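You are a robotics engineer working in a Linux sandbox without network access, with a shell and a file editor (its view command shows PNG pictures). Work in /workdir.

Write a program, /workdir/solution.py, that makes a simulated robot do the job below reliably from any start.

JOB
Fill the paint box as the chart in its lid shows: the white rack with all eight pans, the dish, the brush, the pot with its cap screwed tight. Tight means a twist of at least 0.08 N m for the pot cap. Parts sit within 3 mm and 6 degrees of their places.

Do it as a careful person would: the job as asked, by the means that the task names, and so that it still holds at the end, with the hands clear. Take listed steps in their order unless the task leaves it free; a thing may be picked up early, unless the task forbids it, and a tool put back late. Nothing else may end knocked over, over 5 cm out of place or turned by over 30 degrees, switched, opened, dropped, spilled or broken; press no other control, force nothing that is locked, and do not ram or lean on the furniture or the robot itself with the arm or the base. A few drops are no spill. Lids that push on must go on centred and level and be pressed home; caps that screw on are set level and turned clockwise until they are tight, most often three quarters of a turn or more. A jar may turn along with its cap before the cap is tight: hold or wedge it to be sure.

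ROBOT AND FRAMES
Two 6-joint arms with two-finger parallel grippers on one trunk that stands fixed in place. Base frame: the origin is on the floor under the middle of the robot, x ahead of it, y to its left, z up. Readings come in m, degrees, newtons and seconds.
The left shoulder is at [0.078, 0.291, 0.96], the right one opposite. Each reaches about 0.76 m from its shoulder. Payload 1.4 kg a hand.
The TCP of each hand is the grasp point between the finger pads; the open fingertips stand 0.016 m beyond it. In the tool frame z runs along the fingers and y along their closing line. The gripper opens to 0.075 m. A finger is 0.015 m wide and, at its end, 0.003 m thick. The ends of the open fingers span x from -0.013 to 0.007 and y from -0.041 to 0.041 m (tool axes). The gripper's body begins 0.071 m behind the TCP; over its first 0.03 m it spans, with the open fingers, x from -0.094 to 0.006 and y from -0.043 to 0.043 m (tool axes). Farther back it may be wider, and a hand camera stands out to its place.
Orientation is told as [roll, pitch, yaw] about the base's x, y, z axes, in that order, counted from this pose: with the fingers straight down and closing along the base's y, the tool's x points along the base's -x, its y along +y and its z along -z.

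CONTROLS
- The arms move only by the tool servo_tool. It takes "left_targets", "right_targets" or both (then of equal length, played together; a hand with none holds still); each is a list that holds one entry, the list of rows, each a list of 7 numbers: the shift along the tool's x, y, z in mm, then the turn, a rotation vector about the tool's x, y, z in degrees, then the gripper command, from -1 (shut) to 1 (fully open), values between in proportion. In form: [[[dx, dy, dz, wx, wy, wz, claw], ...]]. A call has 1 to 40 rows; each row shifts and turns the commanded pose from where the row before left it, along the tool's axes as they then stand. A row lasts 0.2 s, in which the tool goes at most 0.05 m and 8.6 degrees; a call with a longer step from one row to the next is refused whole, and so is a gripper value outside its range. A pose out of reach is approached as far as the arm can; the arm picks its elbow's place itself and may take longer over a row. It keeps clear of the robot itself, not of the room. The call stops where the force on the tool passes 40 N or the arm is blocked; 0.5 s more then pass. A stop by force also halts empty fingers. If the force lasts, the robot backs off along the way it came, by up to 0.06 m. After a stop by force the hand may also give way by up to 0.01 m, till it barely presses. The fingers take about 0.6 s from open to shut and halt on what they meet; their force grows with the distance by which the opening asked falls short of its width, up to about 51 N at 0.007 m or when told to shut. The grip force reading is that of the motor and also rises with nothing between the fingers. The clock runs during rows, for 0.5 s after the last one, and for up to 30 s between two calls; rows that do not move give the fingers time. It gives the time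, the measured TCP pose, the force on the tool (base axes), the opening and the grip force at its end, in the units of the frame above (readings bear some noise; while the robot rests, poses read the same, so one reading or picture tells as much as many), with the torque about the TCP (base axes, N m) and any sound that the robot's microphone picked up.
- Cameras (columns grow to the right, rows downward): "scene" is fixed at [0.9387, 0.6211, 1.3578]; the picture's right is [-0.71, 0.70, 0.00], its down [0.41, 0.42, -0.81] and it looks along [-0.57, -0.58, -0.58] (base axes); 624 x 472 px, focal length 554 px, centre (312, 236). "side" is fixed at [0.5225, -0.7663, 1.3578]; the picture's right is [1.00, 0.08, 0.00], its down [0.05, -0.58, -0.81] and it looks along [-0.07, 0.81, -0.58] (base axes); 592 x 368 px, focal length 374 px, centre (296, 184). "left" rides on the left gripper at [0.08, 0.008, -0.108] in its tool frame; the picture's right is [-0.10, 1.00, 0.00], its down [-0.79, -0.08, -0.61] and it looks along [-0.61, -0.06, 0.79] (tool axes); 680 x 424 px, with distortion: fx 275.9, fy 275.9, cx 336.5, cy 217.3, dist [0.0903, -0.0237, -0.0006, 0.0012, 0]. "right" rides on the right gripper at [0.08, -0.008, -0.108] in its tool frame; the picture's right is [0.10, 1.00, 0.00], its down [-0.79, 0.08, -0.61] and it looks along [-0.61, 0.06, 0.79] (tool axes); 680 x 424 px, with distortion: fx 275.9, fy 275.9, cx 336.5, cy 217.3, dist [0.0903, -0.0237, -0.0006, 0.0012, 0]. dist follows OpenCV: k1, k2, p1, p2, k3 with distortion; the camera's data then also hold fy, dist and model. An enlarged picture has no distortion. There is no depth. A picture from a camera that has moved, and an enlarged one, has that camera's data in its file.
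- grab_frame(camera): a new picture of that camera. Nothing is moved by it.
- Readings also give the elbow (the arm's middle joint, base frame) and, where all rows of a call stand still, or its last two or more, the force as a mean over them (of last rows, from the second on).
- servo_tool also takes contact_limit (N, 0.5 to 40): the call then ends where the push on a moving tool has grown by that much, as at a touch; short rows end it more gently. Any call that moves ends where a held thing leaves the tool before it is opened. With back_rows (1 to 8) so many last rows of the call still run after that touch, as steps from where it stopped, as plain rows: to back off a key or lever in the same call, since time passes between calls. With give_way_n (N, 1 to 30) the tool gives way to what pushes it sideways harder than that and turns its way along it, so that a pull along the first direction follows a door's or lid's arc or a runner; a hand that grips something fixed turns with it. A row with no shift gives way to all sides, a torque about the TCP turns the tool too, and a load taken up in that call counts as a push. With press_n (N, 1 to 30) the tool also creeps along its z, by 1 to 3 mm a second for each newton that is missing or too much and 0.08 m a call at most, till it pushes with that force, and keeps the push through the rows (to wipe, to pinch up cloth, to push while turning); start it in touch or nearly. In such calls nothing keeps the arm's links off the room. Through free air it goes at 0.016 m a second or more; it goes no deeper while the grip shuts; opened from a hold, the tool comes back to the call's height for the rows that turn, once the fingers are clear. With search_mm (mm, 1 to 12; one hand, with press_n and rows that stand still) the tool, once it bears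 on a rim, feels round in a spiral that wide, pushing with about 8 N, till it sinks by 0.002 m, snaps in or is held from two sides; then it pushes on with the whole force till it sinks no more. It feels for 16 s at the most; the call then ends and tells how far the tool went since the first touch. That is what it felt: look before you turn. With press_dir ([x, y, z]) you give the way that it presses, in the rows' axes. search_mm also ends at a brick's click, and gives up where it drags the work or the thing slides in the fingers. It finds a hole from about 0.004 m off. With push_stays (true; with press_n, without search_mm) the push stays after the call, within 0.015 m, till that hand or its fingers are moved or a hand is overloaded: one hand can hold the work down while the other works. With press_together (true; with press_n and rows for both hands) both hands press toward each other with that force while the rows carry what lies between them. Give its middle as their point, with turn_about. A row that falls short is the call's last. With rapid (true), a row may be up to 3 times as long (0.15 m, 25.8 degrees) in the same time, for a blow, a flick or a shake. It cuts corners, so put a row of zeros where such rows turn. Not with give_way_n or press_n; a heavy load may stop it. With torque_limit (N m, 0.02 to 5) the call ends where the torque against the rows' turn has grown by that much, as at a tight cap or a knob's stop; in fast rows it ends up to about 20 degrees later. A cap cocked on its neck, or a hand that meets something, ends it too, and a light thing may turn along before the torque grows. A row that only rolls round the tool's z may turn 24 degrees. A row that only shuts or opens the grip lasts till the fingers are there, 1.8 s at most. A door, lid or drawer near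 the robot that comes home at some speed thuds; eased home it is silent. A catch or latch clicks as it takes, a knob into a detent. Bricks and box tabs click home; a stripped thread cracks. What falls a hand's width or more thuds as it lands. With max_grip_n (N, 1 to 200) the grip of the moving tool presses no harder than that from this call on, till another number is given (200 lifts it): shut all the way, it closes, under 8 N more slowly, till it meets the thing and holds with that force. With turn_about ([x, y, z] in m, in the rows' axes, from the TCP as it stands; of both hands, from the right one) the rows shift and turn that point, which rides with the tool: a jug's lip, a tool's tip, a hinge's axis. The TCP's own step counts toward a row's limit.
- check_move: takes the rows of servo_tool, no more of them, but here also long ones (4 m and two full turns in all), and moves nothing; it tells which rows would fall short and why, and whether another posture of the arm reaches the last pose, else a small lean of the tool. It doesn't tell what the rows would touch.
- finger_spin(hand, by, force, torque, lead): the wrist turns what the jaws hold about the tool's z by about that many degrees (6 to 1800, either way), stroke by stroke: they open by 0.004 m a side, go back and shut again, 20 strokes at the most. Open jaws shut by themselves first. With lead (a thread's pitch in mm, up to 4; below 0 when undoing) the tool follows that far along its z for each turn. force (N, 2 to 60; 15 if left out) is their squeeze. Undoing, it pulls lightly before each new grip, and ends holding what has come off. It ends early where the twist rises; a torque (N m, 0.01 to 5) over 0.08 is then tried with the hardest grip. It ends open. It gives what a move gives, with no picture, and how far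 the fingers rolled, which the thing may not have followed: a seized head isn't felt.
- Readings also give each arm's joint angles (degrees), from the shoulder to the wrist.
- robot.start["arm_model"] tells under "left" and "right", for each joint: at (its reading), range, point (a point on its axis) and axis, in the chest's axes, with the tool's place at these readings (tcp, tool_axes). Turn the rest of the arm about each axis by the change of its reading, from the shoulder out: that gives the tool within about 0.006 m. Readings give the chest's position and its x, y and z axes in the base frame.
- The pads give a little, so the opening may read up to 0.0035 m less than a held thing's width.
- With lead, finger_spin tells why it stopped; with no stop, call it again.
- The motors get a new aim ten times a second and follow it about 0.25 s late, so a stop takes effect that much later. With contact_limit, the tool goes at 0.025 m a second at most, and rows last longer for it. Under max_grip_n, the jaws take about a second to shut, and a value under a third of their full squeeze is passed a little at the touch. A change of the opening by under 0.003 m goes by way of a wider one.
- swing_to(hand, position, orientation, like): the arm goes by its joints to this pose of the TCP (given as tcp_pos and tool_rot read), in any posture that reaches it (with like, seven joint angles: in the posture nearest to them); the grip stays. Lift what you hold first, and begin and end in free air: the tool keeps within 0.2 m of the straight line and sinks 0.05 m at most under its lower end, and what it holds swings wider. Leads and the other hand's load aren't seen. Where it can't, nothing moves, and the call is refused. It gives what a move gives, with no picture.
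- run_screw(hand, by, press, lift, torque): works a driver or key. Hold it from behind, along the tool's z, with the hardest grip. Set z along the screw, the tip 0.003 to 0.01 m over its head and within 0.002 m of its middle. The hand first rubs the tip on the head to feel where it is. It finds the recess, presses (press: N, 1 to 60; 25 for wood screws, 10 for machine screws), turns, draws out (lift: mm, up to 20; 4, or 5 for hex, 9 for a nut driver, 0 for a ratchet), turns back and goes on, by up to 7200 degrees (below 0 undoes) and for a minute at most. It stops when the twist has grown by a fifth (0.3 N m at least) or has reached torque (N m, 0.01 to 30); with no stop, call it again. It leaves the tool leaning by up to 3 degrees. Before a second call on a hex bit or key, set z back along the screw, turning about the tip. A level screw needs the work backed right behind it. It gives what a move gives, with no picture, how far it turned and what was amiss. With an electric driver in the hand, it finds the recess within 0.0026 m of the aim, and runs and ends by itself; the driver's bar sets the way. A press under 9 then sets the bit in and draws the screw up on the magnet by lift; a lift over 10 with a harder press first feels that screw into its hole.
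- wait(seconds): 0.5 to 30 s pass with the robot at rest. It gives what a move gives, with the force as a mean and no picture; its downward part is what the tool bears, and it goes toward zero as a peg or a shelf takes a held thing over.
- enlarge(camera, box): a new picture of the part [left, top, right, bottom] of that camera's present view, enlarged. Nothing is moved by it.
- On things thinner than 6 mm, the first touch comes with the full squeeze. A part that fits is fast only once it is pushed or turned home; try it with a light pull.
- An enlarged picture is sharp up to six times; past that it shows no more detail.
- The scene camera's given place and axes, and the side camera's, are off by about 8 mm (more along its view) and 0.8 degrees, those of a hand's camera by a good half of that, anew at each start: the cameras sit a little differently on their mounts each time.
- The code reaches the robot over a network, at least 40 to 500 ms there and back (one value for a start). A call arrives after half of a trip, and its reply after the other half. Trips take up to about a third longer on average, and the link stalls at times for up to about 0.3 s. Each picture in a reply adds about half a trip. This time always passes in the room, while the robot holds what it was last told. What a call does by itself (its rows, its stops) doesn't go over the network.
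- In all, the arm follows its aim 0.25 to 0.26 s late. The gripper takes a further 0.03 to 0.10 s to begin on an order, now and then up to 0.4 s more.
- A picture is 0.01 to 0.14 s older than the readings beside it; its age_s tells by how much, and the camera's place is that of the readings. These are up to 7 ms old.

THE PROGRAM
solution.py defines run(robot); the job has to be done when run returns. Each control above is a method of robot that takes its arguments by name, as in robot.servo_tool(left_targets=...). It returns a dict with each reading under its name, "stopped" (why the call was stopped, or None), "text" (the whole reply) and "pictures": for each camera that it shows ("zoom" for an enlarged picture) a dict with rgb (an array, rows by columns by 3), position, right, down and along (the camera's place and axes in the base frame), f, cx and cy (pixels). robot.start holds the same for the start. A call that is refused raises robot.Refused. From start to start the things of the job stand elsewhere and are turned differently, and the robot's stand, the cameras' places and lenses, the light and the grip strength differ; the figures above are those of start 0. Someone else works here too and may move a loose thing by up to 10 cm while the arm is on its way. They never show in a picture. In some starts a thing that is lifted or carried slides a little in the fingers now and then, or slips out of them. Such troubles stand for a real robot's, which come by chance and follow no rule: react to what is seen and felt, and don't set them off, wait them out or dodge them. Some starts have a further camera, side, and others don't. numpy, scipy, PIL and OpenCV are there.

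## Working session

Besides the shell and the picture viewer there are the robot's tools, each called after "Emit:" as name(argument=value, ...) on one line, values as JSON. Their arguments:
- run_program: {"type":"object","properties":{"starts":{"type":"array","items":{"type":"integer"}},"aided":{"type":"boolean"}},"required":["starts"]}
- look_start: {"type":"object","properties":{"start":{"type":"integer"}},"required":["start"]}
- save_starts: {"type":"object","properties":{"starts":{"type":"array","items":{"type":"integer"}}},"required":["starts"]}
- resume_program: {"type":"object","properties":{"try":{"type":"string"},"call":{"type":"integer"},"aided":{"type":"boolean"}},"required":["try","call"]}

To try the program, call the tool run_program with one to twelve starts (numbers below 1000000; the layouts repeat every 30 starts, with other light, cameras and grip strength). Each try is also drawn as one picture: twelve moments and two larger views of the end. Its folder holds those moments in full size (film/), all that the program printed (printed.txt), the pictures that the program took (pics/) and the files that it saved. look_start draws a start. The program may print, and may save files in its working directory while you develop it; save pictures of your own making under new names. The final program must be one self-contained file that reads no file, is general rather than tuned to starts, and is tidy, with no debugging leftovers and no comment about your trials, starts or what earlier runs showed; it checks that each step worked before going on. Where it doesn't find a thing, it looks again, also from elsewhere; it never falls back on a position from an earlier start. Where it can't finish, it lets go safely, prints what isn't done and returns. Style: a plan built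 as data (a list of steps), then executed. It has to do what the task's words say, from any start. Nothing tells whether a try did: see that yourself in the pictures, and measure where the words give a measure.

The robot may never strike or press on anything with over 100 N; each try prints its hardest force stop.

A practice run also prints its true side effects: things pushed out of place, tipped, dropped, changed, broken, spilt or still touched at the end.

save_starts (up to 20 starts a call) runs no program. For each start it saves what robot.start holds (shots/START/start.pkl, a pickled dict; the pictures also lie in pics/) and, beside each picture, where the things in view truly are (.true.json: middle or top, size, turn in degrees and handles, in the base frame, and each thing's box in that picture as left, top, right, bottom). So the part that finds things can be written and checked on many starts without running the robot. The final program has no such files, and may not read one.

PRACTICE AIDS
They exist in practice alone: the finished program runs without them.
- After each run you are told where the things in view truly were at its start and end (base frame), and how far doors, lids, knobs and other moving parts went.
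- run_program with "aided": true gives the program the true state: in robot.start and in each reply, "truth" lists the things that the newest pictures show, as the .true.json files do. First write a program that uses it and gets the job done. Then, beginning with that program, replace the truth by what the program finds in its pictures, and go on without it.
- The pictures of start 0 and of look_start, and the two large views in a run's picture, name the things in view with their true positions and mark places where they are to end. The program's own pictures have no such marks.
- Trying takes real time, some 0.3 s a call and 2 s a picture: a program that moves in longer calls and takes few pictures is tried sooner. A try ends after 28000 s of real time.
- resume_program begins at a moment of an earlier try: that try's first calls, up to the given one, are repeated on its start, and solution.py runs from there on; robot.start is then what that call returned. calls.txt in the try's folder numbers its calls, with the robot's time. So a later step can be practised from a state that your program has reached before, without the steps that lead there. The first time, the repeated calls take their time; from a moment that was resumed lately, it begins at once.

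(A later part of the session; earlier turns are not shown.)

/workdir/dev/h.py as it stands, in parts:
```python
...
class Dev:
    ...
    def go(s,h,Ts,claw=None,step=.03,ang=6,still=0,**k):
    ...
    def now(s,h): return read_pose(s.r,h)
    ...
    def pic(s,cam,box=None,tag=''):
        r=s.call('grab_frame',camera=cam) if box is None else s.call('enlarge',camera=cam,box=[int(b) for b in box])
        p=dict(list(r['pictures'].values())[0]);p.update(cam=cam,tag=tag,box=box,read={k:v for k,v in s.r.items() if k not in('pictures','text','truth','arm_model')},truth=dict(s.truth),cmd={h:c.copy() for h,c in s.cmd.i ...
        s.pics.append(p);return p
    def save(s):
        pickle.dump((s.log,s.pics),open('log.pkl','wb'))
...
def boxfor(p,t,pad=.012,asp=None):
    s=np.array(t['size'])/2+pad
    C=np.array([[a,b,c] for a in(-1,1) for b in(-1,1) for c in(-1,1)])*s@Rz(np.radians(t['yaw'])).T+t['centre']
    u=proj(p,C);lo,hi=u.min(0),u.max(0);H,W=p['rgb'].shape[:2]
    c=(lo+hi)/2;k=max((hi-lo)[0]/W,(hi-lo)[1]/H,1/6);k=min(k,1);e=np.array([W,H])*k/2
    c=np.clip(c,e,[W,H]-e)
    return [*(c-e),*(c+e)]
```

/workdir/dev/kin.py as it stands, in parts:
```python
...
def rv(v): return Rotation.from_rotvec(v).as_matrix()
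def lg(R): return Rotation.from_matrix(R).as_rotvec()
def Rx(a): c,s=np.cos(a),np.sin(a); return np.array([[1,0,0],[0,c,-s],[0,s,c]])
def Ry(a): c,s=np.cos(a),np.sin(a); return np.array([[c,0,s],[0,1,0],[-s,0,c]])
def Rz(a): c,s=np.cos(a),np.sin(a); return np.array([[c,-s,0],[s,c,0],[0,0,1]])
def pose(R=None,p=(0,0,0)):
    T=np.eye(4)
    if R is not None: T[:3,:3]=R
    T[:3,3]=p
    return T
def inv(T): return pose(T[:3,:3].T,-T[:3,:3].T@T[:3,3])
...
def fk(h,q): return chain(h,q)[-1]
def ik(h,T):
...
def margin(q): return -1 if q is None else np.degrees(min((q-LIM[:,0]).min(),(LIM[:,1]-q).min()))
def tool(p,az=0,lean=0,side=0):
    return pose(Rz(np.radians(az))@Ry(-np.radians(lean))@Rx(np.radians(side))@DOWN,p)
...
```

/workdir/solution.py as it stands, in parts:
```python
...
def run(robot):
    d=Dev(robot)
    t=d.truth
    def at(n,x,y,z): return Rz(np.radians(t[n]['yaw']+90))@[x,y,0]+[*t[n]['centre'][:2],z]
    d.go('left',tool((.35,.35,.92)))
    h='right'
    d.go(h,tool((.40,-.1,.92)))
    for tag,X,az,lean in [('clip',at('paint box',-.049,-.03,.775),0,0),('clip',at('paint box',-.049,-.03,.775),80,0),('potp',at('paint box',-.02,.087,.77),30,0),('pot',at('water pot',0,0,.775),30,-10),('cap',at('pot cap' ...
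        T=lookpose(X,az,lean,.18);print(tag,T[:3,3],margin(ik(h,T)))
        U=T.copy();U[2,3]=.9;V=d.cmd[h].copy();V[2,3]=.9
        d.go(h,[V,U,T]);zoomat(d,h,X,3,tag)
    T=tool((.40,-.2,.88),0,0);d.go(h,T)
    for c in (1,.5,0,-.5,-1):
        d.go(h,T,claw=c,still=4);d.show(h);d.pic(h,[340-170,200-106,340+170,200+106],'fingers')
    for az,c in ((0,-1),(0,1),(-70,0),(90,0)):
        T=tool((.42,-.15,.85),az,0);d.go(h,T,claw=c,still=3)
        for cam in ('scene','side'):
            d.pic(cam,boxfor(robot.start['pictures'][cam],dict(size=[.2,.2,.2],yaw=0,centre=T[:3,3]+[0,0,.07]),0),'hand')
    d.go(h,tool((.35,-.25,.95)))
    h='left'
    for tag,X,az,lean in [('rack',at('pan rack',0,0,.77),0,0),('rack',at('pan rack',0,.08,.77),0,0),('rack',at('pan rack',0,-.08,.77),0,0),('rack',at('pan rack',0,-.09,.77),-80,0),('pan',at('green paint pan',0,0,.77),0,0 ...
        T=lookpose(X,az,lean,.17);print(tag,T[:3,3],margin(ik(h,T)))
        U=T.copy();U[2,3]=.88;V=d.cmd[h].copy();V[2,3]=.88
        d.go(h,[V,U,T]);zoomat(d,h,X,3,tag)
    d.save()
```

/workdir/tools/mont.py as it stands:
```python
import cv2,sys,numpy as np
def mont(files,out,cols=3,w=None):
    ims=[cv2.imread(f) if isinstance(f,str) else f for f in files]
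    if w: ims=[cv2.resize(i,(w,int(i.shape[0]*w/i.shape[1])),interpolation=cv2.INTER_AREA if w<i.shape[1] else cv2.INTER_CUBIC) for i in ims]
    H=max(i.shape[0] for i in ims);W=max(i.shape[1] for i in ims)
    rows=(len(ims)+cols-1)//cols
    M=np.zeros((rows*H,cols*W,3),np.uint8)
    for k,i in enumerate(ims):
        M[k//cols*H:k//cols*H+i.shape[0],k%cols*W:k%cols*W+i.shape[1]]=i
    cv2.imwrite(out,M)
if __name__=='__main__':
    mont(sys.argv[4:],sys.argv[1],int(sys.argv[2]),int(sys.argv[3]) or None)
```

```bash
cd /workdir
cat > dev/vis.py <<'E'
import cv2
from scipy.spatial import ConvexHull
from kin import *
MM=1e-3
COLOUR=dict(table=(170,98,28),white=(205,185,150),wood=(78,50,32),lining=(170,145,100),brass=(170,115,20),teal=(36,100,76),
  handle=(165,40,28),steel=(160,140,110),hair=(85,48,28),finger=(42,35,28),paint=(100,100,100),paper=(150,130,95),
  yellow=(225,170,25),orange=(225,95,28),red=(185,35,28),pink=(228,130,128),purple=(90,42,85),blue=(42,72,125),green=(52,105,42),black=(48,42,34))
class Shape:
    """Convex solids (corners in mm, material, round) with points along their edges."""
    def __init__(self,solids,step=2.0):
        planes,first,self.material,pts,tans,smooth=[],[],[],[],[],[]
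        for corners,material,*rest in solids:
            v=np.asarray(corners,float)*MM
            hull=ConvexHull(v)
            _,keep,group=np.unique(hull.equations.round(5)+0.0,axis=0,return_index=True,return_inverse=True)
            group=group.ravel()
            first.append(len(planes)); planes+=list(hull.equations[keep]); self.material+=[material]*len(keep)
            for i,(tri,near) in enumerate(zip(hull.simplices,hull.neighbors)):
                for k,j in enumerate(near):
                    if j>i and group[i]!=group[j]:
                        a,b=v[np.delete(tri,k)]; length=np.linalg.norm(b-a); n=int(round(length/(step*MM)))
                        if length<0.4*step*MM: continue
                        n=max(n,1)
                        pts.append(a+np.outer((np.arange(n)+.5)/n,b-a)); tans.append(np.tile((b-a)/length,(n,1)))
        self.planes=np.array(planes,np.float32); self.first=np.array(first); self.material=np.array(self.material)
        self.last=np.r_[self.first[1:],len(planes)]
        self.corners=[np.asarray(s[0],float)*MM for s in solids]
        self.lo=np.array([c.min(0) for c in self.corners]); self.hi=np.array([c.max(0) for c in self.corners])
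        pts,tans=np.vstack(pts),np.vstack(tans)
        side=np.cross(tans,[.31,.53,.79]); side/=np.linalg.norm(side,axis=1)[:,None]; up=np.cross(tans,side)
        buried=np.ones(len(pts),bool)
        for a in np.arange(8)*np.pi/4:
            buried&=self.distance(pts+1e-4*(np.cos(a)*side+np.sin(a)*up))<0
        self.points,self.tangents=pts[~buried],tans[~buried]
    def distance(self,pts):
        return np.maximum.reduceat(pts.astype(np.float32)@self.planes[:,:3].T+self.planes[:,3],self.first,axis=1).min(1)
    def cast(self,T,eye,rays):
        o=T[:3,:3].T@(eye-T[:3,3]); d=(rays@T[:3,:3]).astype(np.float32)
        slope=d@self.planes[:,:3].T
        with np.errstate(divide='ignore',invalid='ignore'):
            t=-(self.planes[:,:3]@o+self.planes[:,3]).astype(np.float32)/slope
        entry=np.where(slope<0,t,np.float32(0))
        near=np.maximum.reduceat(entry,self.first,axis=1); far=np.minimum.reduceat(np.where(slope<0,np.float32(9),t),self.first,axis=1)
        near[(near>far)|(near<=0)]=9
        solid=near.argmin(1); depth=near[np.arange(len(d)),solid]
        index=np.arange(len(self.planes))
        own=(index>=self.first[solid][:,None])&(index<self.last[solid][:,None])
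        return depth,np.where(own,entry,-1).argmax(1)
def block(x,y,z,material): return ([(a,b,c) for a in x for b in y for c in z],material)
def frame(cx,cy,hx,hy,section,material):
    ring=[(1,1),(-1,1),(-1,-1),(1,-1)]
    return [([(cx+sx*(hx+o),cy+sy*(hy+o),z) for sx,sy in (ring[k-1],ring[k]) for o,z in section],material) for k in range(4)]
def pocket(cx,cy,hx,hy,z0,z1,wall,bevel,drop,material):
    return frame(cx,cy,hx,hy,[(0,z0),(0,z1-drop),(bevel,z1),(wall,z1),(wall,z0)],material)
def lathe(profile,material,n=24):
    a=np.arange(n)*2*np.pi/n
    return ([(r*np.cos(t),r*np.sin(t),z) for r,z in profile for t in a],material)
def tube(r0,r1,z0,z1,material,n=20):
    a=np.arange(n)*2*np.pi/n
    return [([(r*np.cos(t),r*np.sin(t),z) for t in (a[k-1],a[k]) for r in (r0,r1) for z in (z0,z1)],material) for k in range(n)]
def moved(solids,T): return [(np.asarray(v,float)@T[:3,:3].T+T[:3,3]/MM,m) for v,m in solids]

class View:
    def __init__(self,pic,gain=None):
        rgb=pic['rgb']; self.f,self.c=float(pic['f']),np.array([pic['cx'],pic['cy']],float)
        if 'dist' in pic:
            K=np.array([[self.f,0,self.c[0]-.5],[0,pic.get('fy',self.f),self.c[1]-.5],[0,0,1]]); N=K.copy(); N[1,1]=self.f
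            rgb=cv2.undistort(rgb,K,np.asarray(pic['dist'],float),None,N)
        self.c-=.5
        self.rgb=rgb; self.size=np.array(rgb.shape[1::-1])
        U,_,V=np.linalg.svd(np.c_[pic['right'],pic['down'],pic['along']])
        self.T=pose(U@V,pic['position']); self.gain=np.ones(3) if gain is None else gain
        self.cache={}
    def project(self,X):
        P=(X-self.T[:3,3])@self.T[:3,:3]
        return self.f*P[...,:2]/np.maximum(P[...,2:],1e-3)+self.c
    def rays(self,uv):
        d=np.concatenate([(uv-self.c)/self.f,np.ones_like(uv[...,:1])],-1)@self.T[:3,:3].T
        return d/np.linalg.norm(d,axis=-1,keepdims=True)
    def inside(self,uv,edge=3): return ((uv>edge)&(uv<self.size-1-edge)).all(-1)
    def sample(self,uv,blur=0.7):
        blur=round(blur,1)
        if blur not in self.cache: self.cache[blur]=cv2.GaussianBlur(self.rgb.astype(np.float32),(0,0),blur)/self.gain.astype(np.float32)
        uv=uv.astype(np.float32)
        return cv2.remap(self.cache[blur],uv[...,0],uv[...,1],cv2.INTER_LINEAR,borderMode=cv2.BORDER_REPLICATE)
def apply(T,X): return X@T[:3,:3].T+T[:3,3]
def trace(view,items,uv):
    rays=view.rays(uv); n=len(uv)
    depth=np.full(n,8.); who=np.full(n,-1); normal=np.tile([0,0,1.],(n,1)); material=np.full(n,'table','U8')
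    for k,(shape,T) in enumerate(items):
        mid=apply(T,(shape.lo.min(0)+shape.hi.max(0))/2)-view.T[:3,3]; radius=np.linalg.norm(shape.hi.max(0)-shape.lo.min(0))/2
        sel=np.flatnonzero(mid@mid-(rays@mid)**2<radius**2)
        if len(sel)==0: continue
        d,face=shape.cast(T,view.T[:3,3],rays[sel]); hit=d<depth[sel]; sel,face=sel[hit],face[hit]
        depth[sel]=d[hit]; who[sel]=k; normal[sel]=shape.planes[face,:3]@T[:3,:3].T; material[sel]=shape.material[face]
    return depth,who,normal,material
def shade(material,normal):
    names,index=np.unique(material,return_inverse=True)
    up=np.clip(normal[:,2],0,1)[:,None]
    return np.array([COLOUR[m] for m in names],float).reshape(-1,3)[index]*(up+(1-up)*np.array([.66,.57,.52]))
class Outline:
    """The edges of a shape that a view should show, with the colour step expected across each."""
    def __init__(self,view,shape,T,others=(),most=700,gap=1.5):
        X=apply(T,shape.points); uv=view.project(X); dist=np.linalg.norm(X-view.T[:3,3],axis=1)
        t=view.project(X+shape.tangents@T[:3,:3].T*1e-4)-uv; length=np.linalg.norm(t,axis=1)
        i=np.flatnonzero(view.inside(uv)&(length*dist/view.f>.25e-4))
        if len(i)>3*most: i=np.sort(np.random.default_rng(0).choice(i,3*most,replace=False))
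        uv,dist=uv[i],dist[i]; n=np.c_[-t[i,1],t[i,0]]/length[i,None]; m=len(i)
        depth,who,normal,material=trace(view,[(shape,T),*others],np.vstack([uv-.15*n,uv+.15*n]))
        slack=4e-4+dist/view.f
        on=(np.abs(depth-np.tile(dist,2))<np.tile(slack,2))&(who==0)
        keep=(on[:m]|on[m:])&(np.minimum(depth[:m],depth[m:])>dist-slack)
        keep&=(material[:m]!=material[m:])|((normal[:m]*normal[m:]).sum(1)<.8)
        i,uv,n=i[keep],uv[keep],n[keep]; m=len(i)
        _,who,normal,material=trace(view,[(shape,T),*others],np.vstack([uv-gap*n,uv+gap*n]))
        colour=shade(material,normal); a,b=colour[:m],colour[m:]
        spread=.05*(a[:,:,None]*a[:,None]+b[:,:,None]*b[:,None])+150*np.eye(3)
        u=np.linalg.solve(spread,(b-a)[:,:,None])[:,:,0]; power=(u*(b-a)).sum(1)
        keep=power>.6
        self.local=shape.points[i[keep]]; self.normal=n[keep]; self.axis=u[keep]/power[keep,None]
        self.weight=np.clip(power[keep]/6,.15,1); self.labels=np.c_[material[:m],material[m:]][keep]
        self.view=view
    def response(self,uv,reach,blur):
        s=np.arange(-reach-2,reach+3)*max(1,blur/1.5)
        prof=(self.view.sample(uv[:,None]+s[None,:,None]*self.normal[:,None],blur)*self.axis[:,None]).sum(2)
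        return s[2:-2],(prof[:,3:-1]-prof[:,1:-3])*.7+(prof[:,4:]-prof[:,:-4])*.3
    def match(self,T,reach):
        uv=self.view.project(apply(T,self.local))
        s,r=self.response(uv,reach+1,.7)
        peak=(r[:,1:-1]>=r[:,:-2])&(r[:,1:-1]>r[:,2:])
        k=(np.where(peak,np.clip(r[:,1:-1],0,.5)+.1*r[:,1:-1],0)*np.exp(-.5*(s[1:-1]/(.7*reach))**2)).argmax(1)+1
        j=np.arange(len(k)); a,b,c=r[j,k-1],r[j,k],r[j,k+1]
        off=s[k]+np.clip(.5*(a-c)/np.minimum(a-2*b+c,-1e-6),-.5,.5)
        return uv+off[:,None]*self.normal,np.clip(b/.3-.2,0,1)*peak[j,k-1]*self.view.inside(uv)
    def jacobian(self,T,pivot):
        v=self.view; X=apply(T,self.local); P=(X-v.T[:3,3])@v.T[:3,:3]
        g=np.c_[self.normal,-(self.normal*P[:,:2]).sum(1)/P[:,2]]*(v.f/P[:,2:])@v.T[:3,:3].T
        return np.c_[g,np.cross(X-pivot,g)]
def nudge(T,d): return pose(rv(d[3:])@T[:3,:3],T[:3,3]+d[:3])
def offset(T,A): return np.r_[T[:3,3]-A[:3,3],lg(T[:3,:3]@A[:3,:3].T)]
def sigma(xy,z,tilt,yaw): return np.array([xy*MM,xy*MM,z*MM,*np.radians([tilt,tilt,yaw])])
class Fit:
    pass
def refine(view,shape,T,prior,cov,others=(),reaches=(8,5,3,3),most=700):
    info0=np.linalg.inv(cov); fit=Fit(); fit.quality=0; fit.T=T; fit.count=0
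    for stage,reach in enumerate(reaches):
        if stage in (0,2): o=Outline(view,shape,T,others,most)
        if len(o.local)<12: return fit
        q,strength=o.match(T,reach)
        for it in range(4):
            r=((q-view.project(apply(T,o.local)))*o.normal).sum(1); J=o.jacobian(T,T[:3,3])
            c=max(.8,reach*(.6,.45,.3,.25)[it]); w=o.weight*strength/(1+(r/c)**2)**2
            w=w*min(1,40/max(w.sum(),1e-9))/.7**2
            info=J.T@(J*w[:,None])
            T=nudge(T,np.linalg.solve(info+info0,J.T@(w*r)-info0@offset(T,prior)))
    r=((q-view.project(apply(T,o.local)))*o.normal).sum(1)
    fit.T,fit.info,fit.outline,fit.count,fit.r,fit.strength,fit.q=T,info,o,len(r),r,strength,q
    fit.quality=float((o.weight*strength*np.exp(-.5*(r/1.3)**2)).sum()/o.weight.sum())
    return fit
def search(view,shape,T,span,turn,others=(),lift=0,most=160):
    """Best of a grid of shifts along the table and turns, from coarse to fine."""
    for level in range(3):
        o=Outline(view,shape,T,others,most*2,gap=2.5)
        if len(o.local)<12: return T,0
        k=np.random.default_rng(0).permutation(len(o.local))[:most]
        X=apply(T,o.local[k])-T[:3,3]; scale=view.f/np.linalg.norm(T[:3,3]-view.T[:3,3])
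        step=max(span/7,1.2/scale); radius=np.sqrt((X[:,:2]**2).sum(1).mean())
        g=np.arange(-np.ceil(span/step),np.ceil(span/step)+1)*step; da=min(step/radius,.2); n=np.ceil(turn/da)
        shifts=np.stack(np.meshgrid(g,g,[0]),-1).reshape(-1,3); blur=max(.7,.4*step*scale); best=(-1,None)
        for a in np.arange(-n,n+1)*da:
            uv=view.project((X@Rz(a).T+T[:3,3])[None]+shifts[:,None]); e=o.normal[k]*(1+1.2*blur)
            r=((view.sample(uv+e,blur)-view.sample(uv-e,blur))*o.axis[k]).sum(2)
            score=(np.clip(r,-.15,.5)*view.inside(uv))@o.weight[k]/o.weight[k].sum()*2
            if score.max()>best[0]: best=(score.max(),np.r_[shifts[score.argmax()],0,0,a])
        T=nudge(T,best[1])
        if step*scale<3.5: break
        span,turn=step*1.5,min(turn,da*1.5)
    return T,best[0]
def draw(view,fits,k=2,crop=True):
    im=cv2.resize(np.ascontiguousarray(view.rgb[:,:,::-1]),None,fx=k,fy=k,interpolation=cv2.INTER_CUBIC);U=[]
    for f in fits:
        if not f.count: continue
        uv=view.project(apply(f.T,f.outline.local));U.append(uv)
        for u,r,s in zip(uv,f.r,f.strength):
            cv2.circle(im,tuple(int(x) for x in (((u+.5)*k-.5)*8).round()),8,(0,255,0) if abs(r)<1.3 and s>.3 else (255,0,255),-1,cv2.LINE_AA,3)
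    if crop and U:
        U=np.vstack(U)*k;lo=np.maximum(U.min(0)-25,0).astype(int);hi=(U.max(0)+25).astype(int);im=im[lo[1]:hi[1],lo[0]:hi[0]]
    return im
E
cat > dev/geo.py <<'E'
from vis import *
G=dict(
box=dict(hx=68,hy=125,wall=6,h=18,floor=5,rx=41,ry=0,rhx=19,rhy=112,rh=11,dx=-8,dy=-30,dhx=19,dhy=61,dh=11,px=-20.5,py=87,phx=20.7,ph=15,bx=-49,by=-28,bhx=10,bhy=82,bh=9,pw=3,bev=1.5,drop=2,c1=2,c2=-58,cw=4,ch=13,ct=26,ci=7,co=9.3,lid=30),
rack=dict(hx=15.5,hy=10,wall=2.5,bev=1.4,drop=2,floor=2.5,h=9,pitch=25.5,y0=21,bx=18,by=111,kx=12,ky=5,kh=28),
pan=dict(hx=15,hy=9.5,h=14.5,px=14,py=8.5,ph=15.5),
dish=dict(hx=16,hy=18,wall=2,floor=2,h=16,pitch=40),
pot=dict(hx=20,h=20,ri=12,ro=15,top=28,hin=12.5,hs=17),
cap=dict(r=18.3,h=12,rt=17.5),
brush=dict(y0=78,r0=4,y1=66,r=6,y2=-42,r2=5.5,y3=-60,r3=4,y4=-66,r4=4,y5=-78))
def solids(name,g,paint='green'):
    g=type('g',(),g)
    if name=='box':
        s=frame(0,0,g.hx-g.wall,g.hy-g.wall,[(0,0),(0,g.h),(g.wall,g.h),(g.wall,0)],'wood')+[block((g.wall-g.hx,g.hx-g.wall),(g.wall-g.hy,g.hy-g.wall),(0,g.floor),'lining')]
        for p in ((g.rx,g.ry,g.rhx,g.rhy,g.floor,g.rh),(g.dx,g.dy,g.dhx,g.dhy,g.floor,g.dh),(g.px,g.py,g.phx,g.phx,g.floor,g.ph),(g.bx,g.by,g.bhx,g.bhy,g.floor,g.bh)):
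            s+=pocket(*p,g.pw,g.bev,g.drop,'wood')
        for y in (g.c1,g.c2):
            s+=[block((g.bx-g.co,g.bx+g.co),(y-g.cw,y+g.cw),(g.floor,g.ch),'brass')]+[block((g.bx+k*g.ci,g.bx+k*g.co),(y-g.cw,y+g.cw),(g.ch,g.ct),'brass') for k in(-1,1)]
        return s
    if name=='lid':
        s=frame(-g.hx-1.5,0,g.hx-g.wall,g.hy-g.wall,[(0,0),(0,g.lid),(g.wall,g.lid),(g.wall,0)],'wood')+[block((-2*g.hx-1.5,-1.5),(-g.hy,g.hy),(g.lid-4,g.lid),'wood')]
        return moved(s,pose(Ry(np.radians(110)),((g.hx+1.5)*MM,0,g.h*MM)))
    if name=='rack':
        s=[block((-g.bx,g.bx),(-g.by,g.by),(0,g.floor),'white'),block((-g.kx,g.kx),(-g.ky,g.ky),(g.floor,g.kh),'white')]
        for k in range(4):
            for sg in (-1,1): s+=pocket(0,sg*(g.y0+k*g.pitch),g.hx,g.hy,g.floor,g.h,g.wall,g.bev,g.drop,'white')
        return s
    if name=='pan': return [block((-g.hx,g.hx),(-g.hy,g.hy),(0,g.h),'white'),block((-g.px,g.px),(-g.py,g.py),(g.h,g.ph),paint)]
    if name=='dish':
        s=[block((-g.hx,g.hx),(-g.pitch-g.hy,g.pitch+g.hy),(0,g.floor),'white')]
        for k in (-1,0,1): s+=frame(0,k*g.pitch,g.hx,g.hy,[(0,0),(0,g.h),(g.wall,g.h),(g.wall,0)],'white')
        return s
    if name=='pot': return [block((-g.hx,g.hx),(-g.hx,g.hx),(0,g.h),'teal')]+tube(g.ri,g.ro,g.h,g.top,'teal')
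    if name=='cap': return [lathe([(g.r,0),(g.r,g.h-.8),(g.rt,g.h)],'white',32)]
    if name=='brush':
        return moved([lathe([(g.r0,g.y0),(g.r,g.y1),(g.r,g.y2)],'handle',16),lathe([(g.r2,g.y2),(g.r3,g.y3)],'steel',16),lathe([(g.r3,g.y3),(g.r4,g.y4),(.3,g.y5)],'hair',16)],pose(Rx(-np.pi/2),(0,0,.006)))
NAME={'paint box':'box','pan rack':'rack','mixing dish':'dish','paint brush':'brush','water pot':'pot','pot cap':'cap'}
def tpose(t): return pose(Rz(np.radians(t['yaw']+90)),[*t['centre'][:2],.76])
STEP=dict(box=4,rack=2.5,pan=1.2,dish=2.5,pot=2,cap=2,brush=2.5,lid=6)
def shape(n,paint='green',g=None): return Shape(solids(n,g or G['box' if n=='lid' else n],paint),STEP[n])
E
cat > tools/f1.py <<'E'
import sys,pickle,time; sys.path.insert(0,'dev');sys.path.insert(0,'tools')
from geo import *
from mont import mont
S={n:shape(n) for n in STEP}
print({n:(len(s.points),len(s.planes)) for n,s in S.items()})
data=[]
for st in (2,3,4,11,15):
    log,P=pickle.load(open(f'runs/004_start{st}/log.pkl','rb'))
    for p in P:
        n=NAME.get(p['tag'],'pan');v=View(p);T0=tpose(p['truth'][p['tag']]);t0=time.time()
        T,sc=search(v,S[n],T0,.03,.03,[(S['lid'],T0)] if n=='box' else []);t1=time.time()
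        f=refine(v,S[n],T,T,np.diag(sigma(10,10,1,3)**2),[(S['lid'],T)] if n=='box' else [])
        print(st,p['cam'],n,round(sc,2),round(f.quality,2),f.count,(offset(f.T,T0)*[1e3,1e3,1e3,57,57,57]).round(1),round(t1-t0,2),round(time.time()-t1,2))
        data.append((n,v,f))
pickle.dump(data,open('view/geo.pkl','wb'))
E
python3 tools/f1.py
```

```text
{'box': (3026, 178), 'rack': (2736, 236), 'pan': (364, 12), 'dish': (1224, 78), 'pot': (740, 126), 'cap': (416, 66), 'brush': (1104, 86), 'lid': (856, 30)}
2 scene box 0.59 0.74 754 [-20.3   2.9 -18.6   0.5  -0.1  -0.3] 0.06 0.04
2 scene rack 0.5 0.52 578 [-13.2  -8.4  -8.8  -0.7   0.5   0.2] 0.06 0.05
2 scene dish 0.68 0.65 267 [-9.2 -7.8 -5.8  1.   1.   0.8] 0.05 0.02
2 scene brush 0.69 0.58 113 [  9.9 -14.5  21.2   0.7  -0.   -0.7] 0.03 0.01
2 scene pot 0.79 0.71 223 [-14.5  -2.6 -12.5   0.4   0.2  -0.2] 0.04 0.02
2 scene cap 0.95 0.86 122 [-9.7 -6.3 -5.6 -0.3  0.2 -8.8] 0.04 0.01
2 scene pan 0.78 0.7 246 [ -4.1 -23.9   2.5   0.3   1.8   0.3] 0.03 0.01
2 side box 0.71 0.64 646 [-14.6 -20.2  -9.5  -1.    0.3   1. ] 0.05 0.04
2 side rack 0.67 0.66 653 [-6.8 -1.6 -1.2  0.8  0.9 -0.5] 0.06 0.05
2 side dish 0.72 0.7 358 [ -8.6 -22.   -9.8  -1.3   1.    1.2] 0.04 0.02
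2 side brush 0.63 0.52 161 [-5.6 -9.8 -1.8 -0.6  0.1  0.4] 0.03 0.01
2 side pot 0.36 0.34 224 [-4.5 -4.1  1.2  0.3  1.1 -0.3] 0.03 0.01
2 side cap 0.4 0.37 108 [-4.7 -8.2 -0.   0.   0.1 14.1] 0.02 0.01
2 side pan 0.73 0.69 247 [ 3.5  6.4 10.1 -0.6  1.3  0. ] 0.03 0.01
3 scene box 0.49 0.62 900 [11.7 -5.3 -3.2  0.1  0.3 -0.3] 0.07 0.06
3 scene rack 0.65 0.71 756 [11.1  7.   7.   1.  -0.4 -0.2] 0.06 0.07
3 scene dish 0.68 0.63 271 [ 7.4 11.1 12.2  1.3  0.2 -0.6] 0.05 0.02
3 scene brush 0.57 0.5 109 [ 7.9 -5.  -2.3  0.1  0.1 -0.2] 0.03 0.02
3 scene pot 0.78 0.67 226 [ 8.7  2.   6.8 -0.2 -0.4 -0.7] 0.05 0.02
3 scene cap 0.85 0.86 122 [ 7.2  7.1 12.5 -0.  -0.2  3. ] 0.04 0.01
3 scene pan 0.67 0.65 261 [ 9.9  8.6 10.7 -2.5 -2.9 -0.4] 0.04 0.01
3 side box 0.73 0.71 882 [ -8.8  -5.6 -13.9  -0.6  -0.7   0.5] 0.06 0.06
3 side rack 0.6 0.7 779 [-2.3  2.8  0.2 -0.1  0.7  0.2] 0.06 0.07
3 side dish 0.81 0.8 360 [-2.3 -0.2 -2.2 -0.4  0.7  0.3] 0.05 0.02
3 side brush 0.72 0.75 157 [ -5.5  -4.7 -10.3   0.3  -0.1   0.3] 0.04 0.01
3 side pot 0.77 0.71 227 [-1.1 -1.4 -5.2 -0.   0.1  0. ] 0.04 0.02
3 side cap 0.91 0.85 126 [ 1.5  2.9  0.9  0.1  0.3 -2.4] 0.03 0.01
3 side pan 0.8 0.72 260 [ 4.4  5.2 10.5  0.6  1.4  0. ] 0.03 0.01
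4 scene box 0.67 0.67 939 [  3.6  -7.9 -17.7  -0.5  -0.2   1.8] 0.07 0.06
4 scene rack 0.6 0.65 810 [ 5.1  0.8 -5.4  0.2  1.4  0.4] 0.06 0.07
4 scene dish 0.66 0.72 357 [15.6  2.8 -2.6  0.6  0.8  0.9] 0.04 0.02
4 scene brush 0.61 0.55 154 [  7.6  -6.7 -15.7  -1.5  -0.5   1.8] 0.04 0.01
4 scene pot 0.74 0.67 223 [ 7.5 -3.8 -8.6  0.2  0.6  1. ] 0.04 0.02
4 scene cap 0.86 0.78 125 [15.2  5.4 -1.9  0.4  0.2  8.2] 0.04 0.01
4 scene pan 0.82 0.72 260 [13.2  2.   7.9  1.   1.6  0.7] 0.04 0.01
4 side box 0.71 0.69 570 [-7.7 -1.5 -6.1  0.1 -0.9  0.4] 0.05 0.05
4 side rack 0.49 0.49 562 [-3.1 -3.2 -2.7 -0.6  0.3 -0.1] 0.06 0.06
4 side dish 0.68 0.61 345 [-0.5 -4.  -0.5 -0.2  0.2  0.3] 0.04 0.02
4 side brush 0.53 0.46 163 [34.4 -7.2 30.2 -0.1  0.2 -0. ] 0.03 0.01
4 side pot 0.78 0.74 221 [-6.8 -1.8 -6.7 -0.   0.1  0.6] 0.04 0.02
4 side cap 0.93 0.88 126 [-0.8 -3.3  0.5 -0.2 -0.  -1.8] 0.03 0.01
4 side pan 0.86 0.76 240 [ 1.7 -8.7  0.1  0.8 -0.2 -0.5] 0.03 0.01
11 scene box 0.62 0.53 711 [ 1.2  0.1 -8.3 -0.2  1.2 -0.4] 0.07 0.06
11 scene rack 0.62 0.63 583 [ 3.7 14.   0.4  1.2 -0.2 -0.1] 0.06 0.06
11 scene dish 0.68 0.65 330 [-1.7 16.2  1.3  0.  -0.2 -0.2] 0.04 0.02
11 scene brush 0.59 0.52 118 [-0.1 19.3 -1.8  0.3 -0.1 -1. ] 0.04 0.01
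11 scene pot 0.74 0.66 225 [-1.5  0.8 -9.1 -0.5 -0.6 -0. ] 0.04 0.02
11 scene cap 0.49 0.54 110 [-1.4 10.4 -0.8  0.2 -0.2 15.2] 0.03 0.01
11 scene pan 0.71 0.71 262 [ 3.8 23.3  7.4 -1.2 -1.3 -0.2] 0.04 0.01
11 side box 0.77 0.66 708 [ 1.4 19.7 -9.9  1.1  0.4  0.1] 0.06 0.05
11 side rack 0.68 0.8 604 [ 2.2 -0.4  8.5 -0.2 -0.2  0.6] 0.05 0.06
11 side dish 0.76 0.75 310 [ 4.   4.2  5.8 -0.4 -0.1  0.5] 0.04 0.01
11 side brush 0.76 0.74 169 [ -0.6  20.6 -15.2   0.5  -0.3  -0.6] 0.03 0.01
11 side pot 0.82 0.76 226 [ 2.6 11.8 -5.1  0.5  0.3  0.1] 0.04 0.02
11 side cap 0.99 0.91 126 [ 3.5  6.8  2.5  0.2 -0.  -9.2] 0.03 0.01
11 side pan 0.91 0.73 247 [3.9 1.  6.1 1.1 1.2 0.6] 0.03 0.01
15 scene box 0.67 0.54 511 [-5.3 -1.4 -4.6 -0.5 -1.   0.3] 0.06 0.06
15 scene rack 0.67 0.78 625 [ 0.8  0.2 -2.  -0.6  0.3 -0.5] 0.05 0.06
15 scene dish 0.66 0.7 347 [-2.7 -5.6 -2.5 -0.9  0.9  0. ] 0.04 0.02
15 scene brush 0.59 0.53 156 [-7.3 -4.1 -8.  -0.5  0.2 -0.5] 0.04 0.01
15 scene pot 0.74 0.65 227 [-9.4 -4.2 -8.4 -0.8 -0.  -0.5] 0.04 0.02
15 scene cap 0.89 0.9 112 [ 2.1 -1.4  2.2 -0.5 -0.1  2.7] 0.03 0.01
15 scene pan 0.82 0.72 261 [11.1 -3.   8.2  0.5  1.  -0.2] 0.04 0.01
15 side box 0.63 0.68 1004 [  3.2 -15.2 -16.9  -0.7  -0.6   0.5] 0.05 0.06
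15 side rack 0.67 0.63 839 [ 6.5  2.   6.3  0.1  1.  -0.5] 0.05 0.06
15 side dish 0.71 0.71 353 [ 6.5 -2.5  4.8 -0.7  0.2  0.4] 0.04 0.02
15 side brush 0.49 0.5 111 [  5.2 -12.1  -8.6  -0.    0.2  -0.3] 0.02 0.01
15 side pot 0.78 0.7 220 [ 5.4 -7.  -2.2 -0.5 -0.  -0.3] 0.03 0.02
15 side cap 0.9 0.84 132 [ 8.4 -0.9  6.3 -0.4  0.1  2.4] 0.03 0.01
15 side pan 0.87 0.76 264 [10.9  1.2 12.  -1.3 -0.8  0.1] 0.03 0.01
```

```bash
cd /workdir; cat > tools/ba.py <<'E'
import sys,pickle,time,json; sys.path.insert(0,'dev');sys.path.insert(0,'tools')
from geo import *
from mont import mont
import scipy.sparse as sp
def owner(shape,pts):
    A=[];off=0
    for c in shape.corners:
        h=ConvexHull(c);E={tuple(sorted((t[i],t[j]))) for t in h.simplices for i,j in((0,1),(1,2),(0,2))}
        A+=[(a+off,b+off) for a,b in E];off+=len(c)
    A=np.array(A);V=np.vstack(shape.corners);a,d=V[A[:,0]],V[A[:,1]]-V[A[:,0]]
    t=np.clip(((pts[:,None]-a)*d).sum(2)/(d*d).sum(1),0,1);e=np.linalg.norm(a+t[...,None]*d-pts[:,None],axis=2)+1e-6*np.linalg.norm(d,axis=1)
    k=e.argmin(1);return A[k],t[np.arange(len(k)),k]
data=pickle.load(open('view/geo.pkl','rb'))
obs=[];i=0
for st in (2,3,4,11,15):
    log,P=pickle.load(open(f'runs/004_start{st}/log.pkl','rb'))
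    for p in P:
        n,v,f=data[i];i+=1
        if f.quality>.45: obs.append(dict(n=n,v=v,T=f.T,key=(st,p['cam']),T0=tpose(p['truth'][p['tag']]),okey=(st,n)))
log,P=pickle.load(open(f'runs/005_start4/log.pkl','rb'))
S={n:shape(n) for n in STEP}
for j,p in enumerate(P):
    nm={'clip':'paint box','potp':'paint box','rack':'pan rack','pan':'green paint pan','dish':'mixing dish','cap':'pot cap','pot':'water pot'}.get(p['tag'])
    if nm:
        n=NAME.get(nm,'pan');v=View(p);T0=tpose(p['truth'][nm])
        T,sc=search(v,S[n],T0,.02,.1);f=refine(v,S[n],T,T,np.diag(sigma(10,10,4,4)**2),reaches=(14,8,5,3,3))
        print(n,sc,f.quality,(offset(f.T,T0)*[1e3,1e3,1e3,57,57,57]).round(1))
        if f.quality>.3: obs.append(dict(n=n,v=v,T=f.T,key=('h',j),T0=T0,okey=(4,n)))
FIX={'box':['hy','lid','ct'],'rack':['by'],'pan':[],'dish':[],'pot':['hin','hs'],'cap':[],'brush':['y0']}
names=[(n,k) for n in G for k in G[n] if k not in FIX[n]];G0={n:dict(G[n]) for n in G}
# camera correction D (world twist about 0.5,0,0.76): apparent pose = D*true
cams={};objs={}
for o in obs:
    objs.setdefault(o['okey'],o['T0'].copy())
    if o['key'] not in cams: cams[o['key']]=o['T']@inv(o['T0'])
ck=list(cams);ok=list(objs);NG=len(names);N=NG+6*len(ck)+3*len(ok);piv=np.array([.5,0,.76])
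T0s={o['okey']:o['T0'] for o in obs}
for it in range(9):
    S={n:shape(n) for n in STEP};H=np.zeros((N,N));g=np.zeros(N);Q={}
    dV={}
    for n,k in names:
        a=dict(G[n]);a[k]+=.01
        dV[n,k]=(np.vstack([np.asarray(s[0],float) for s in solids(n,a)])*MM-np.vstack(S[n].corners))/.01
    for o in obs:
        n,v=o['n'],o['v'];oth=[(S['lid'],o['T'])] if n=='box' else []
        f=refine(v,S[n],o['T'],o['T'],np.diag(sigma(5,5,2,2)**2),oth,reaches=(4,3,3) if o['key'][0]!='h' else (6,5,4));o['T']=f.T;o['f']=f
        T=cams[o['key']]@objs[o['okey']];ol=f.outline
        r=((f.q-v.project(apply(T,ol.local)))*ol.normal).sum(1);Jp=ol.jacobian(T,piv);w=ol.weight*f.strength/(1+(f.r/1.5)**2)**2*.2
        Q.setdefault(n,[]).append(f.quality)
        ab,t=owner(S[n],ol.local);J=np.zeros((len(r),N))
        for c,(m,k) in enumerate(names):
            if m==n: J[:,c]=((dV[m,k][ab[:,0]]*(1-t[:,None])+dV[m,k][ab[:,1]]*t[:,None])@T[:3,:3].T*Jp[:,:3]).sum(1)
        c=NG+6*ck.index(o['key']);J[:,c:c+6]=Jp
        c=NG+6*len(ck)+3*ok.index(o['okey']);J[:,c:c+3]=ol.jacobian(T,T[:3,3])[:,[0,1,5]]
        H+=J.T@(J*w[:,None]);g+=J.T@(w*r)
    for c,(m,k) in enumerate(names): H[c,c]+=1/1.5**2;g[c]-=(G[m][k]-G0[m][k])/6**2
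    for i,k in enumerate(ck): c=NG+6*i;H[range(c,c+6),range(c,c+6)]+=1/sigma(30,30,5,5)**2
    for i,k in enumerate(ok):
        c=NG+6*len(ck)+3*i;s=np.array([.0004,.0004,.006]);H[range(c,c+3),range(c,c+3)]+=1/s**2;g[c:c+3]-=offset(objs[k],T0s[k])[[0,1,5]]/s**2
    d=np.linalg.solve(H,g)
    for c,(m,k) in enumerate(names): G[m][k]=round(float(G[m][k]+d[c]),2)
    for m in('box','rack'): G[m]['bev']=min(max(G[m]['bev'],.3),G[m].get('pw',G[m]['wall'])-.2);G[m]['drop']=max(G[m]['drop'],.5)
    G['cap']['rt']=min(G['cap']['rt'],G['cap']['r']-.1)
    for i,k in enumerate(ck): e=d[NG+6*i:NG+6*i+6];cams[k]=pose(rv(e[3:]),piv-rv(e[3:])@piv+e[:3])@cams[k]
    for i,k in enumerate(ok): e=d[NG+6*len(ck)+3*i:][:3];objs[k]=nudge(objs[k],np.r_[e[:2],0,0,0,e[2]])
    print(it,{n:round(np.mean(q),2) for n,q in Q.items()})
for n in G: print(n,G[n])
json.dump(G,open('dev/G.json','w'))
pickle.dump(obs,open('view/obs.pkl','wb'))
E
python3 tools/ba.py 2>&1 | sed 's/np.float64//g'
```

```text
box 0.3293826813869372 0.3853269635376699 [-0.8  3.8 -3.2  3.1  0.8  1.4]
box 0.28523367067640215 0.48651539096897933 [-8.   6.9 -1.6  3.8  2.9  1.8]
box 0.33802419914642895 0.45135420809960214 [-7.7  8.1 -2.4  2.4  3.2  1.3]
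pot 0.5353961386262814 0.8255995100583383 [-10.7   6.    4.4   4.6   2.8   0.9]
cap 0.5501731617077606 0.8804883456500484 [ -9.8   9.9 -11.9   2.2   2.9  -3.7]
dish 0.30225567845828666 0.5279653025466982 [-8.9  7.1 -8.1  1.8  2.5  0.6]
rack 0.34161556627073414 0.41801548678164596 [-5.8 -1.   5.   0.9  4.3  3.3]
rack 0.36858017485437705 0.4791884767410805 [-2.4  1.3  9.8 -1.8  3.8  2.8]
rack 0.34521150671449224 0.5835142164050016 [-11.3   2.8   6.8  -1.    4.    2.6]
rack 0.26374561875539865 0.3663368774736426 [-8.6  2.6  6.6  1.1  4.2  2.5]
pan 0.5719471285762511 0.7103049999142079 [-7.1  1.6  6.6 -1.4 -0.6  4.1]
0 {'box': (0.61), 'rack': (0.6), 'dish': (0.67), 'brush': (0.57), 'pot': (0.7), 'cap': (0.83), 'pan': (0.74)}
1 {'box': (0.7), 'rack': (0.61), 'dish': (0.7), 'brush': (0.65), 'pot': (0.77), 'cap': (0.8), 'pan': (0.83)}
2 {'box': (0.74), 'rack': (0.63), 'dish': (0.66), 'brush': (0.68), 'pot': (0.78), 'cap': (0.79), 'pan': (0.85)}
3 {'box': (0.75), 'rack': (0.64), 'dish': (0.7), 'brush': (0.67), 'pot': (0.78), 'cap': (0.83), 'pan': (0.85)}
4 {'box': (0.76), 'rack': (0.65), 'dish': (0.66), 'brush': (0.68), 'pot': (0.78), 'cap': (0.84), 'pan': (0.84)}
5 {'box': (0.76), 'rack': (0.65), 'dish': (0.7), 'brush': (0.68), 'pot': (0.78), 'cap': (0.84), 'pan': (0.85)}
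6 {'box': (0.76), 'rack': (0.64), 'dish': (0.65), 'brush': (0.69), 'pot': (0.78), 'cap': (0.83), 'pan': (0.84)}
7 {'box': (0.76), 'rack': (0.65), 'dish': (0.69), 'brush': (0.7), 'pot': (0.78), 'cap': (0.84), 'pan': (0.82)}
8 {'box': (0.76), 'rack': (0.64), 'dish': (0.67), 'brush': (0.7), 'pot': (0.78), 'cap': (0.84), 'pan': (0.87)}
box {'hx': 67.72, 'hy': 125, 'wall': 6.7, 'h': 16.88, 'floor': 7.45, 'rx': 39.52, 'ry': 0.01, 'rhx': 18.26, 'rhy': 111.39, 'rh': 12.36, 'dx': -7.92, 'dy': -30.05, 'dhx': 18.3, 'dhy': 60.45, 'dh': 11.35, 'px': -20.91, 'py': 84.96, 'phx': 20.25, 'ph': 15.44, 'bx': -47.85, 'by': -29.98, 'bhx': 9.62, 'bhy': 81.43, 'bh': 10.01, 'pw': 3.13, 'bev': 0.3, 'drop': 1.0, 'c1': -0.09, 'c2': -60.02, 'cw': 3.91, 'ch': 14.88, 'ct': 26, 'ci': 6.87, 'co': 9.36, 'lid': 30}
rack {'hx': 15.18, 'hy': 9.51, 'wall': 2.93, 'bev': 0.82, 'drop': 3.68, 'floor': 2.64, 'h': 8.59, 'pitch': 25.49, 'y0': 20.46, 'bx': 18.12, 'by': 111, 'kx': 11.63, 'ky': 5.3, 'kh': 25.72}
pan {'hx': 14.84, 'hy': 9.33, 'h': 13.12, 'px': 14.65, 'py': 9.13, 'ph': 13.37}
dish {'hx': 16.27, 'hy': 18.07, 'wall': 1.82, 'floor': 1.53, 'h': 15.03, 'pitch': 40.1}
pot {'hx': 19.92, 'h': 19.29, 'ri': 11.63, 'ro': 14.54, 'top': 27.01, 'hin': 12.5, 'hs': 17}
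cap {'r': 18.59, 'h': 10.7, 'rt': 18.43}
brush {'y0': 78, 'r0': 4.01, 'y1': 65.04, 'r': 5.61, 'y2': -37.9, 'r2': 5.55, 'y3': -57.94, 'r3': 3.97, 'y4': -65.2, 'r4': 4.33, 'y5': -78.88}
```

```bash
cd /workdir; cat > tools/v1.py <<'E'
import sys,pickle; sys.path.insert(0,'dev');sys.path.insert(0,'tools')
from geo import *
from mont import mont
obs=pickle.load(open('view/obs.pkl','rb'))
H=[o for o in obs if o['key'][0]=='h']
def raw(o,k): 
    f=o['f'];a=draw(o['v'],[f],k);return a
a=draw(H[6]['v'],[H[6]['f']],3,False)[150:950,600:1600]
b=draw(H[10]['v'],[H[10]['f']],3,False)[200:900,650:1450]
P=[o for o in obs if o['n']=='pan' and o['key'] in((4,'side'),(11,'side'),(15,'scene'))]
c=np.hstack([cv2.resize(draw(o['v'],[o['f']],4),(600,500)) for o in P])
cv2.imwrite('view/a.png',np.vstack([np.hstack([a[:700],b]),c]))
E
python3 tools/v1.py
```

```text
(no output)
```

View /workdir/view/a.png

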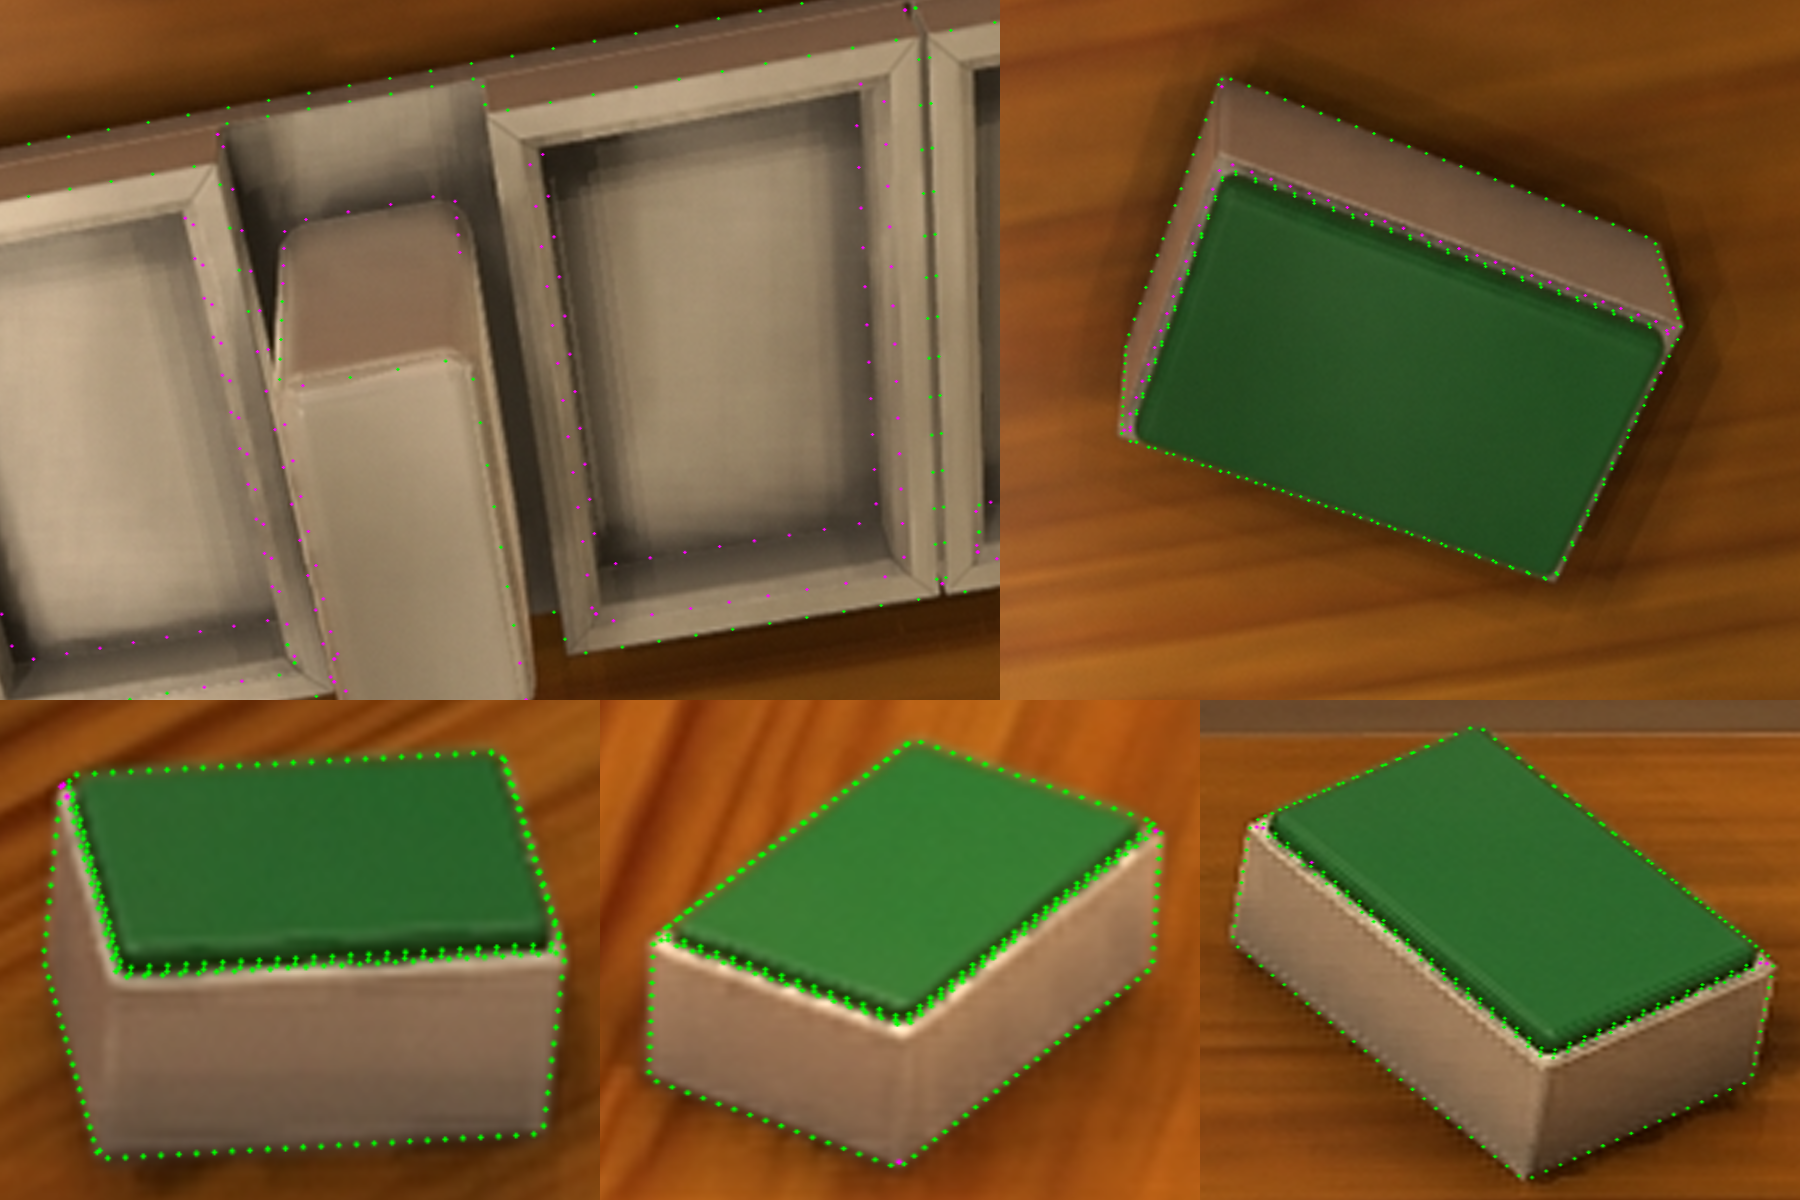

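```bash
cd /workdir; cat >> dev/h.py <<'E'
def moveq(d,h,T,claw=None,**k):
    a,b=ik(h,d.cmd[h]),ik(h,T)
    assert margin(b)>1,(h,T)
    n=max(1,int(np.ceil(np.abs(b-a).max()/np.radians(4))))
    r=d.go(h,[fk(h,a+(b-a)*i/n) for i in range(1,n+1)],claw,step=.045,ang=8,**k)
    for key in r:
        if 'reach' in key or 'short' in key: print(key,r[key]); d.cmd[h]=d.now(h)
    return r
E
cat > solution.py <<'E'
import sys; sys.path.insert(0,'/workdir/dev')
from h import *
def run(robot):
    d=Dev(robot);h='right'
    moveq(d,'left',tool((.25,.45,.98),30))
    p=robot.start['pictures']['side']
    X=np.array([.42,-.33,.97]);v=X-p['position'];v/=np.linalg.norm(v)
    z=np.array([0,0,-1.]);z-=v*(z@v);z/=np.linalg.norm(z)
    for tag,R in (('y',np.c_[np.cross(v,z),v,z]),('x',np.c_[-v,np.cross(z,-v),z]),('x2',np.c_[v,np.cross(z,v),z])):
        T=pose(R,X+z*.07);print(tag,np.degrees(ik(h,T)))
        if margin(ik(h,T))<1: continue
        for c in (1,-1):
            moveq(d,h,T,c,still=2)
            d.pic('side',boxfor(p,dict(size=[.17,.17,.17],yaw=0,centre=X),0),'hand')
            d.pic('side',boxfor(p,dict(size=[.05,.05,.05],yaw=0,centre=X+z*.06),0),'tip')
    for c in (1,.5,0,-.5,-1):
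        moveq(d,h,tool((.45,-.3,.9),0,10),c,still=2)
        d.pic(h,[340-170,230-106,340+170,230+106],'fingers')
    d.save()
E
```

```text
(no output)
```

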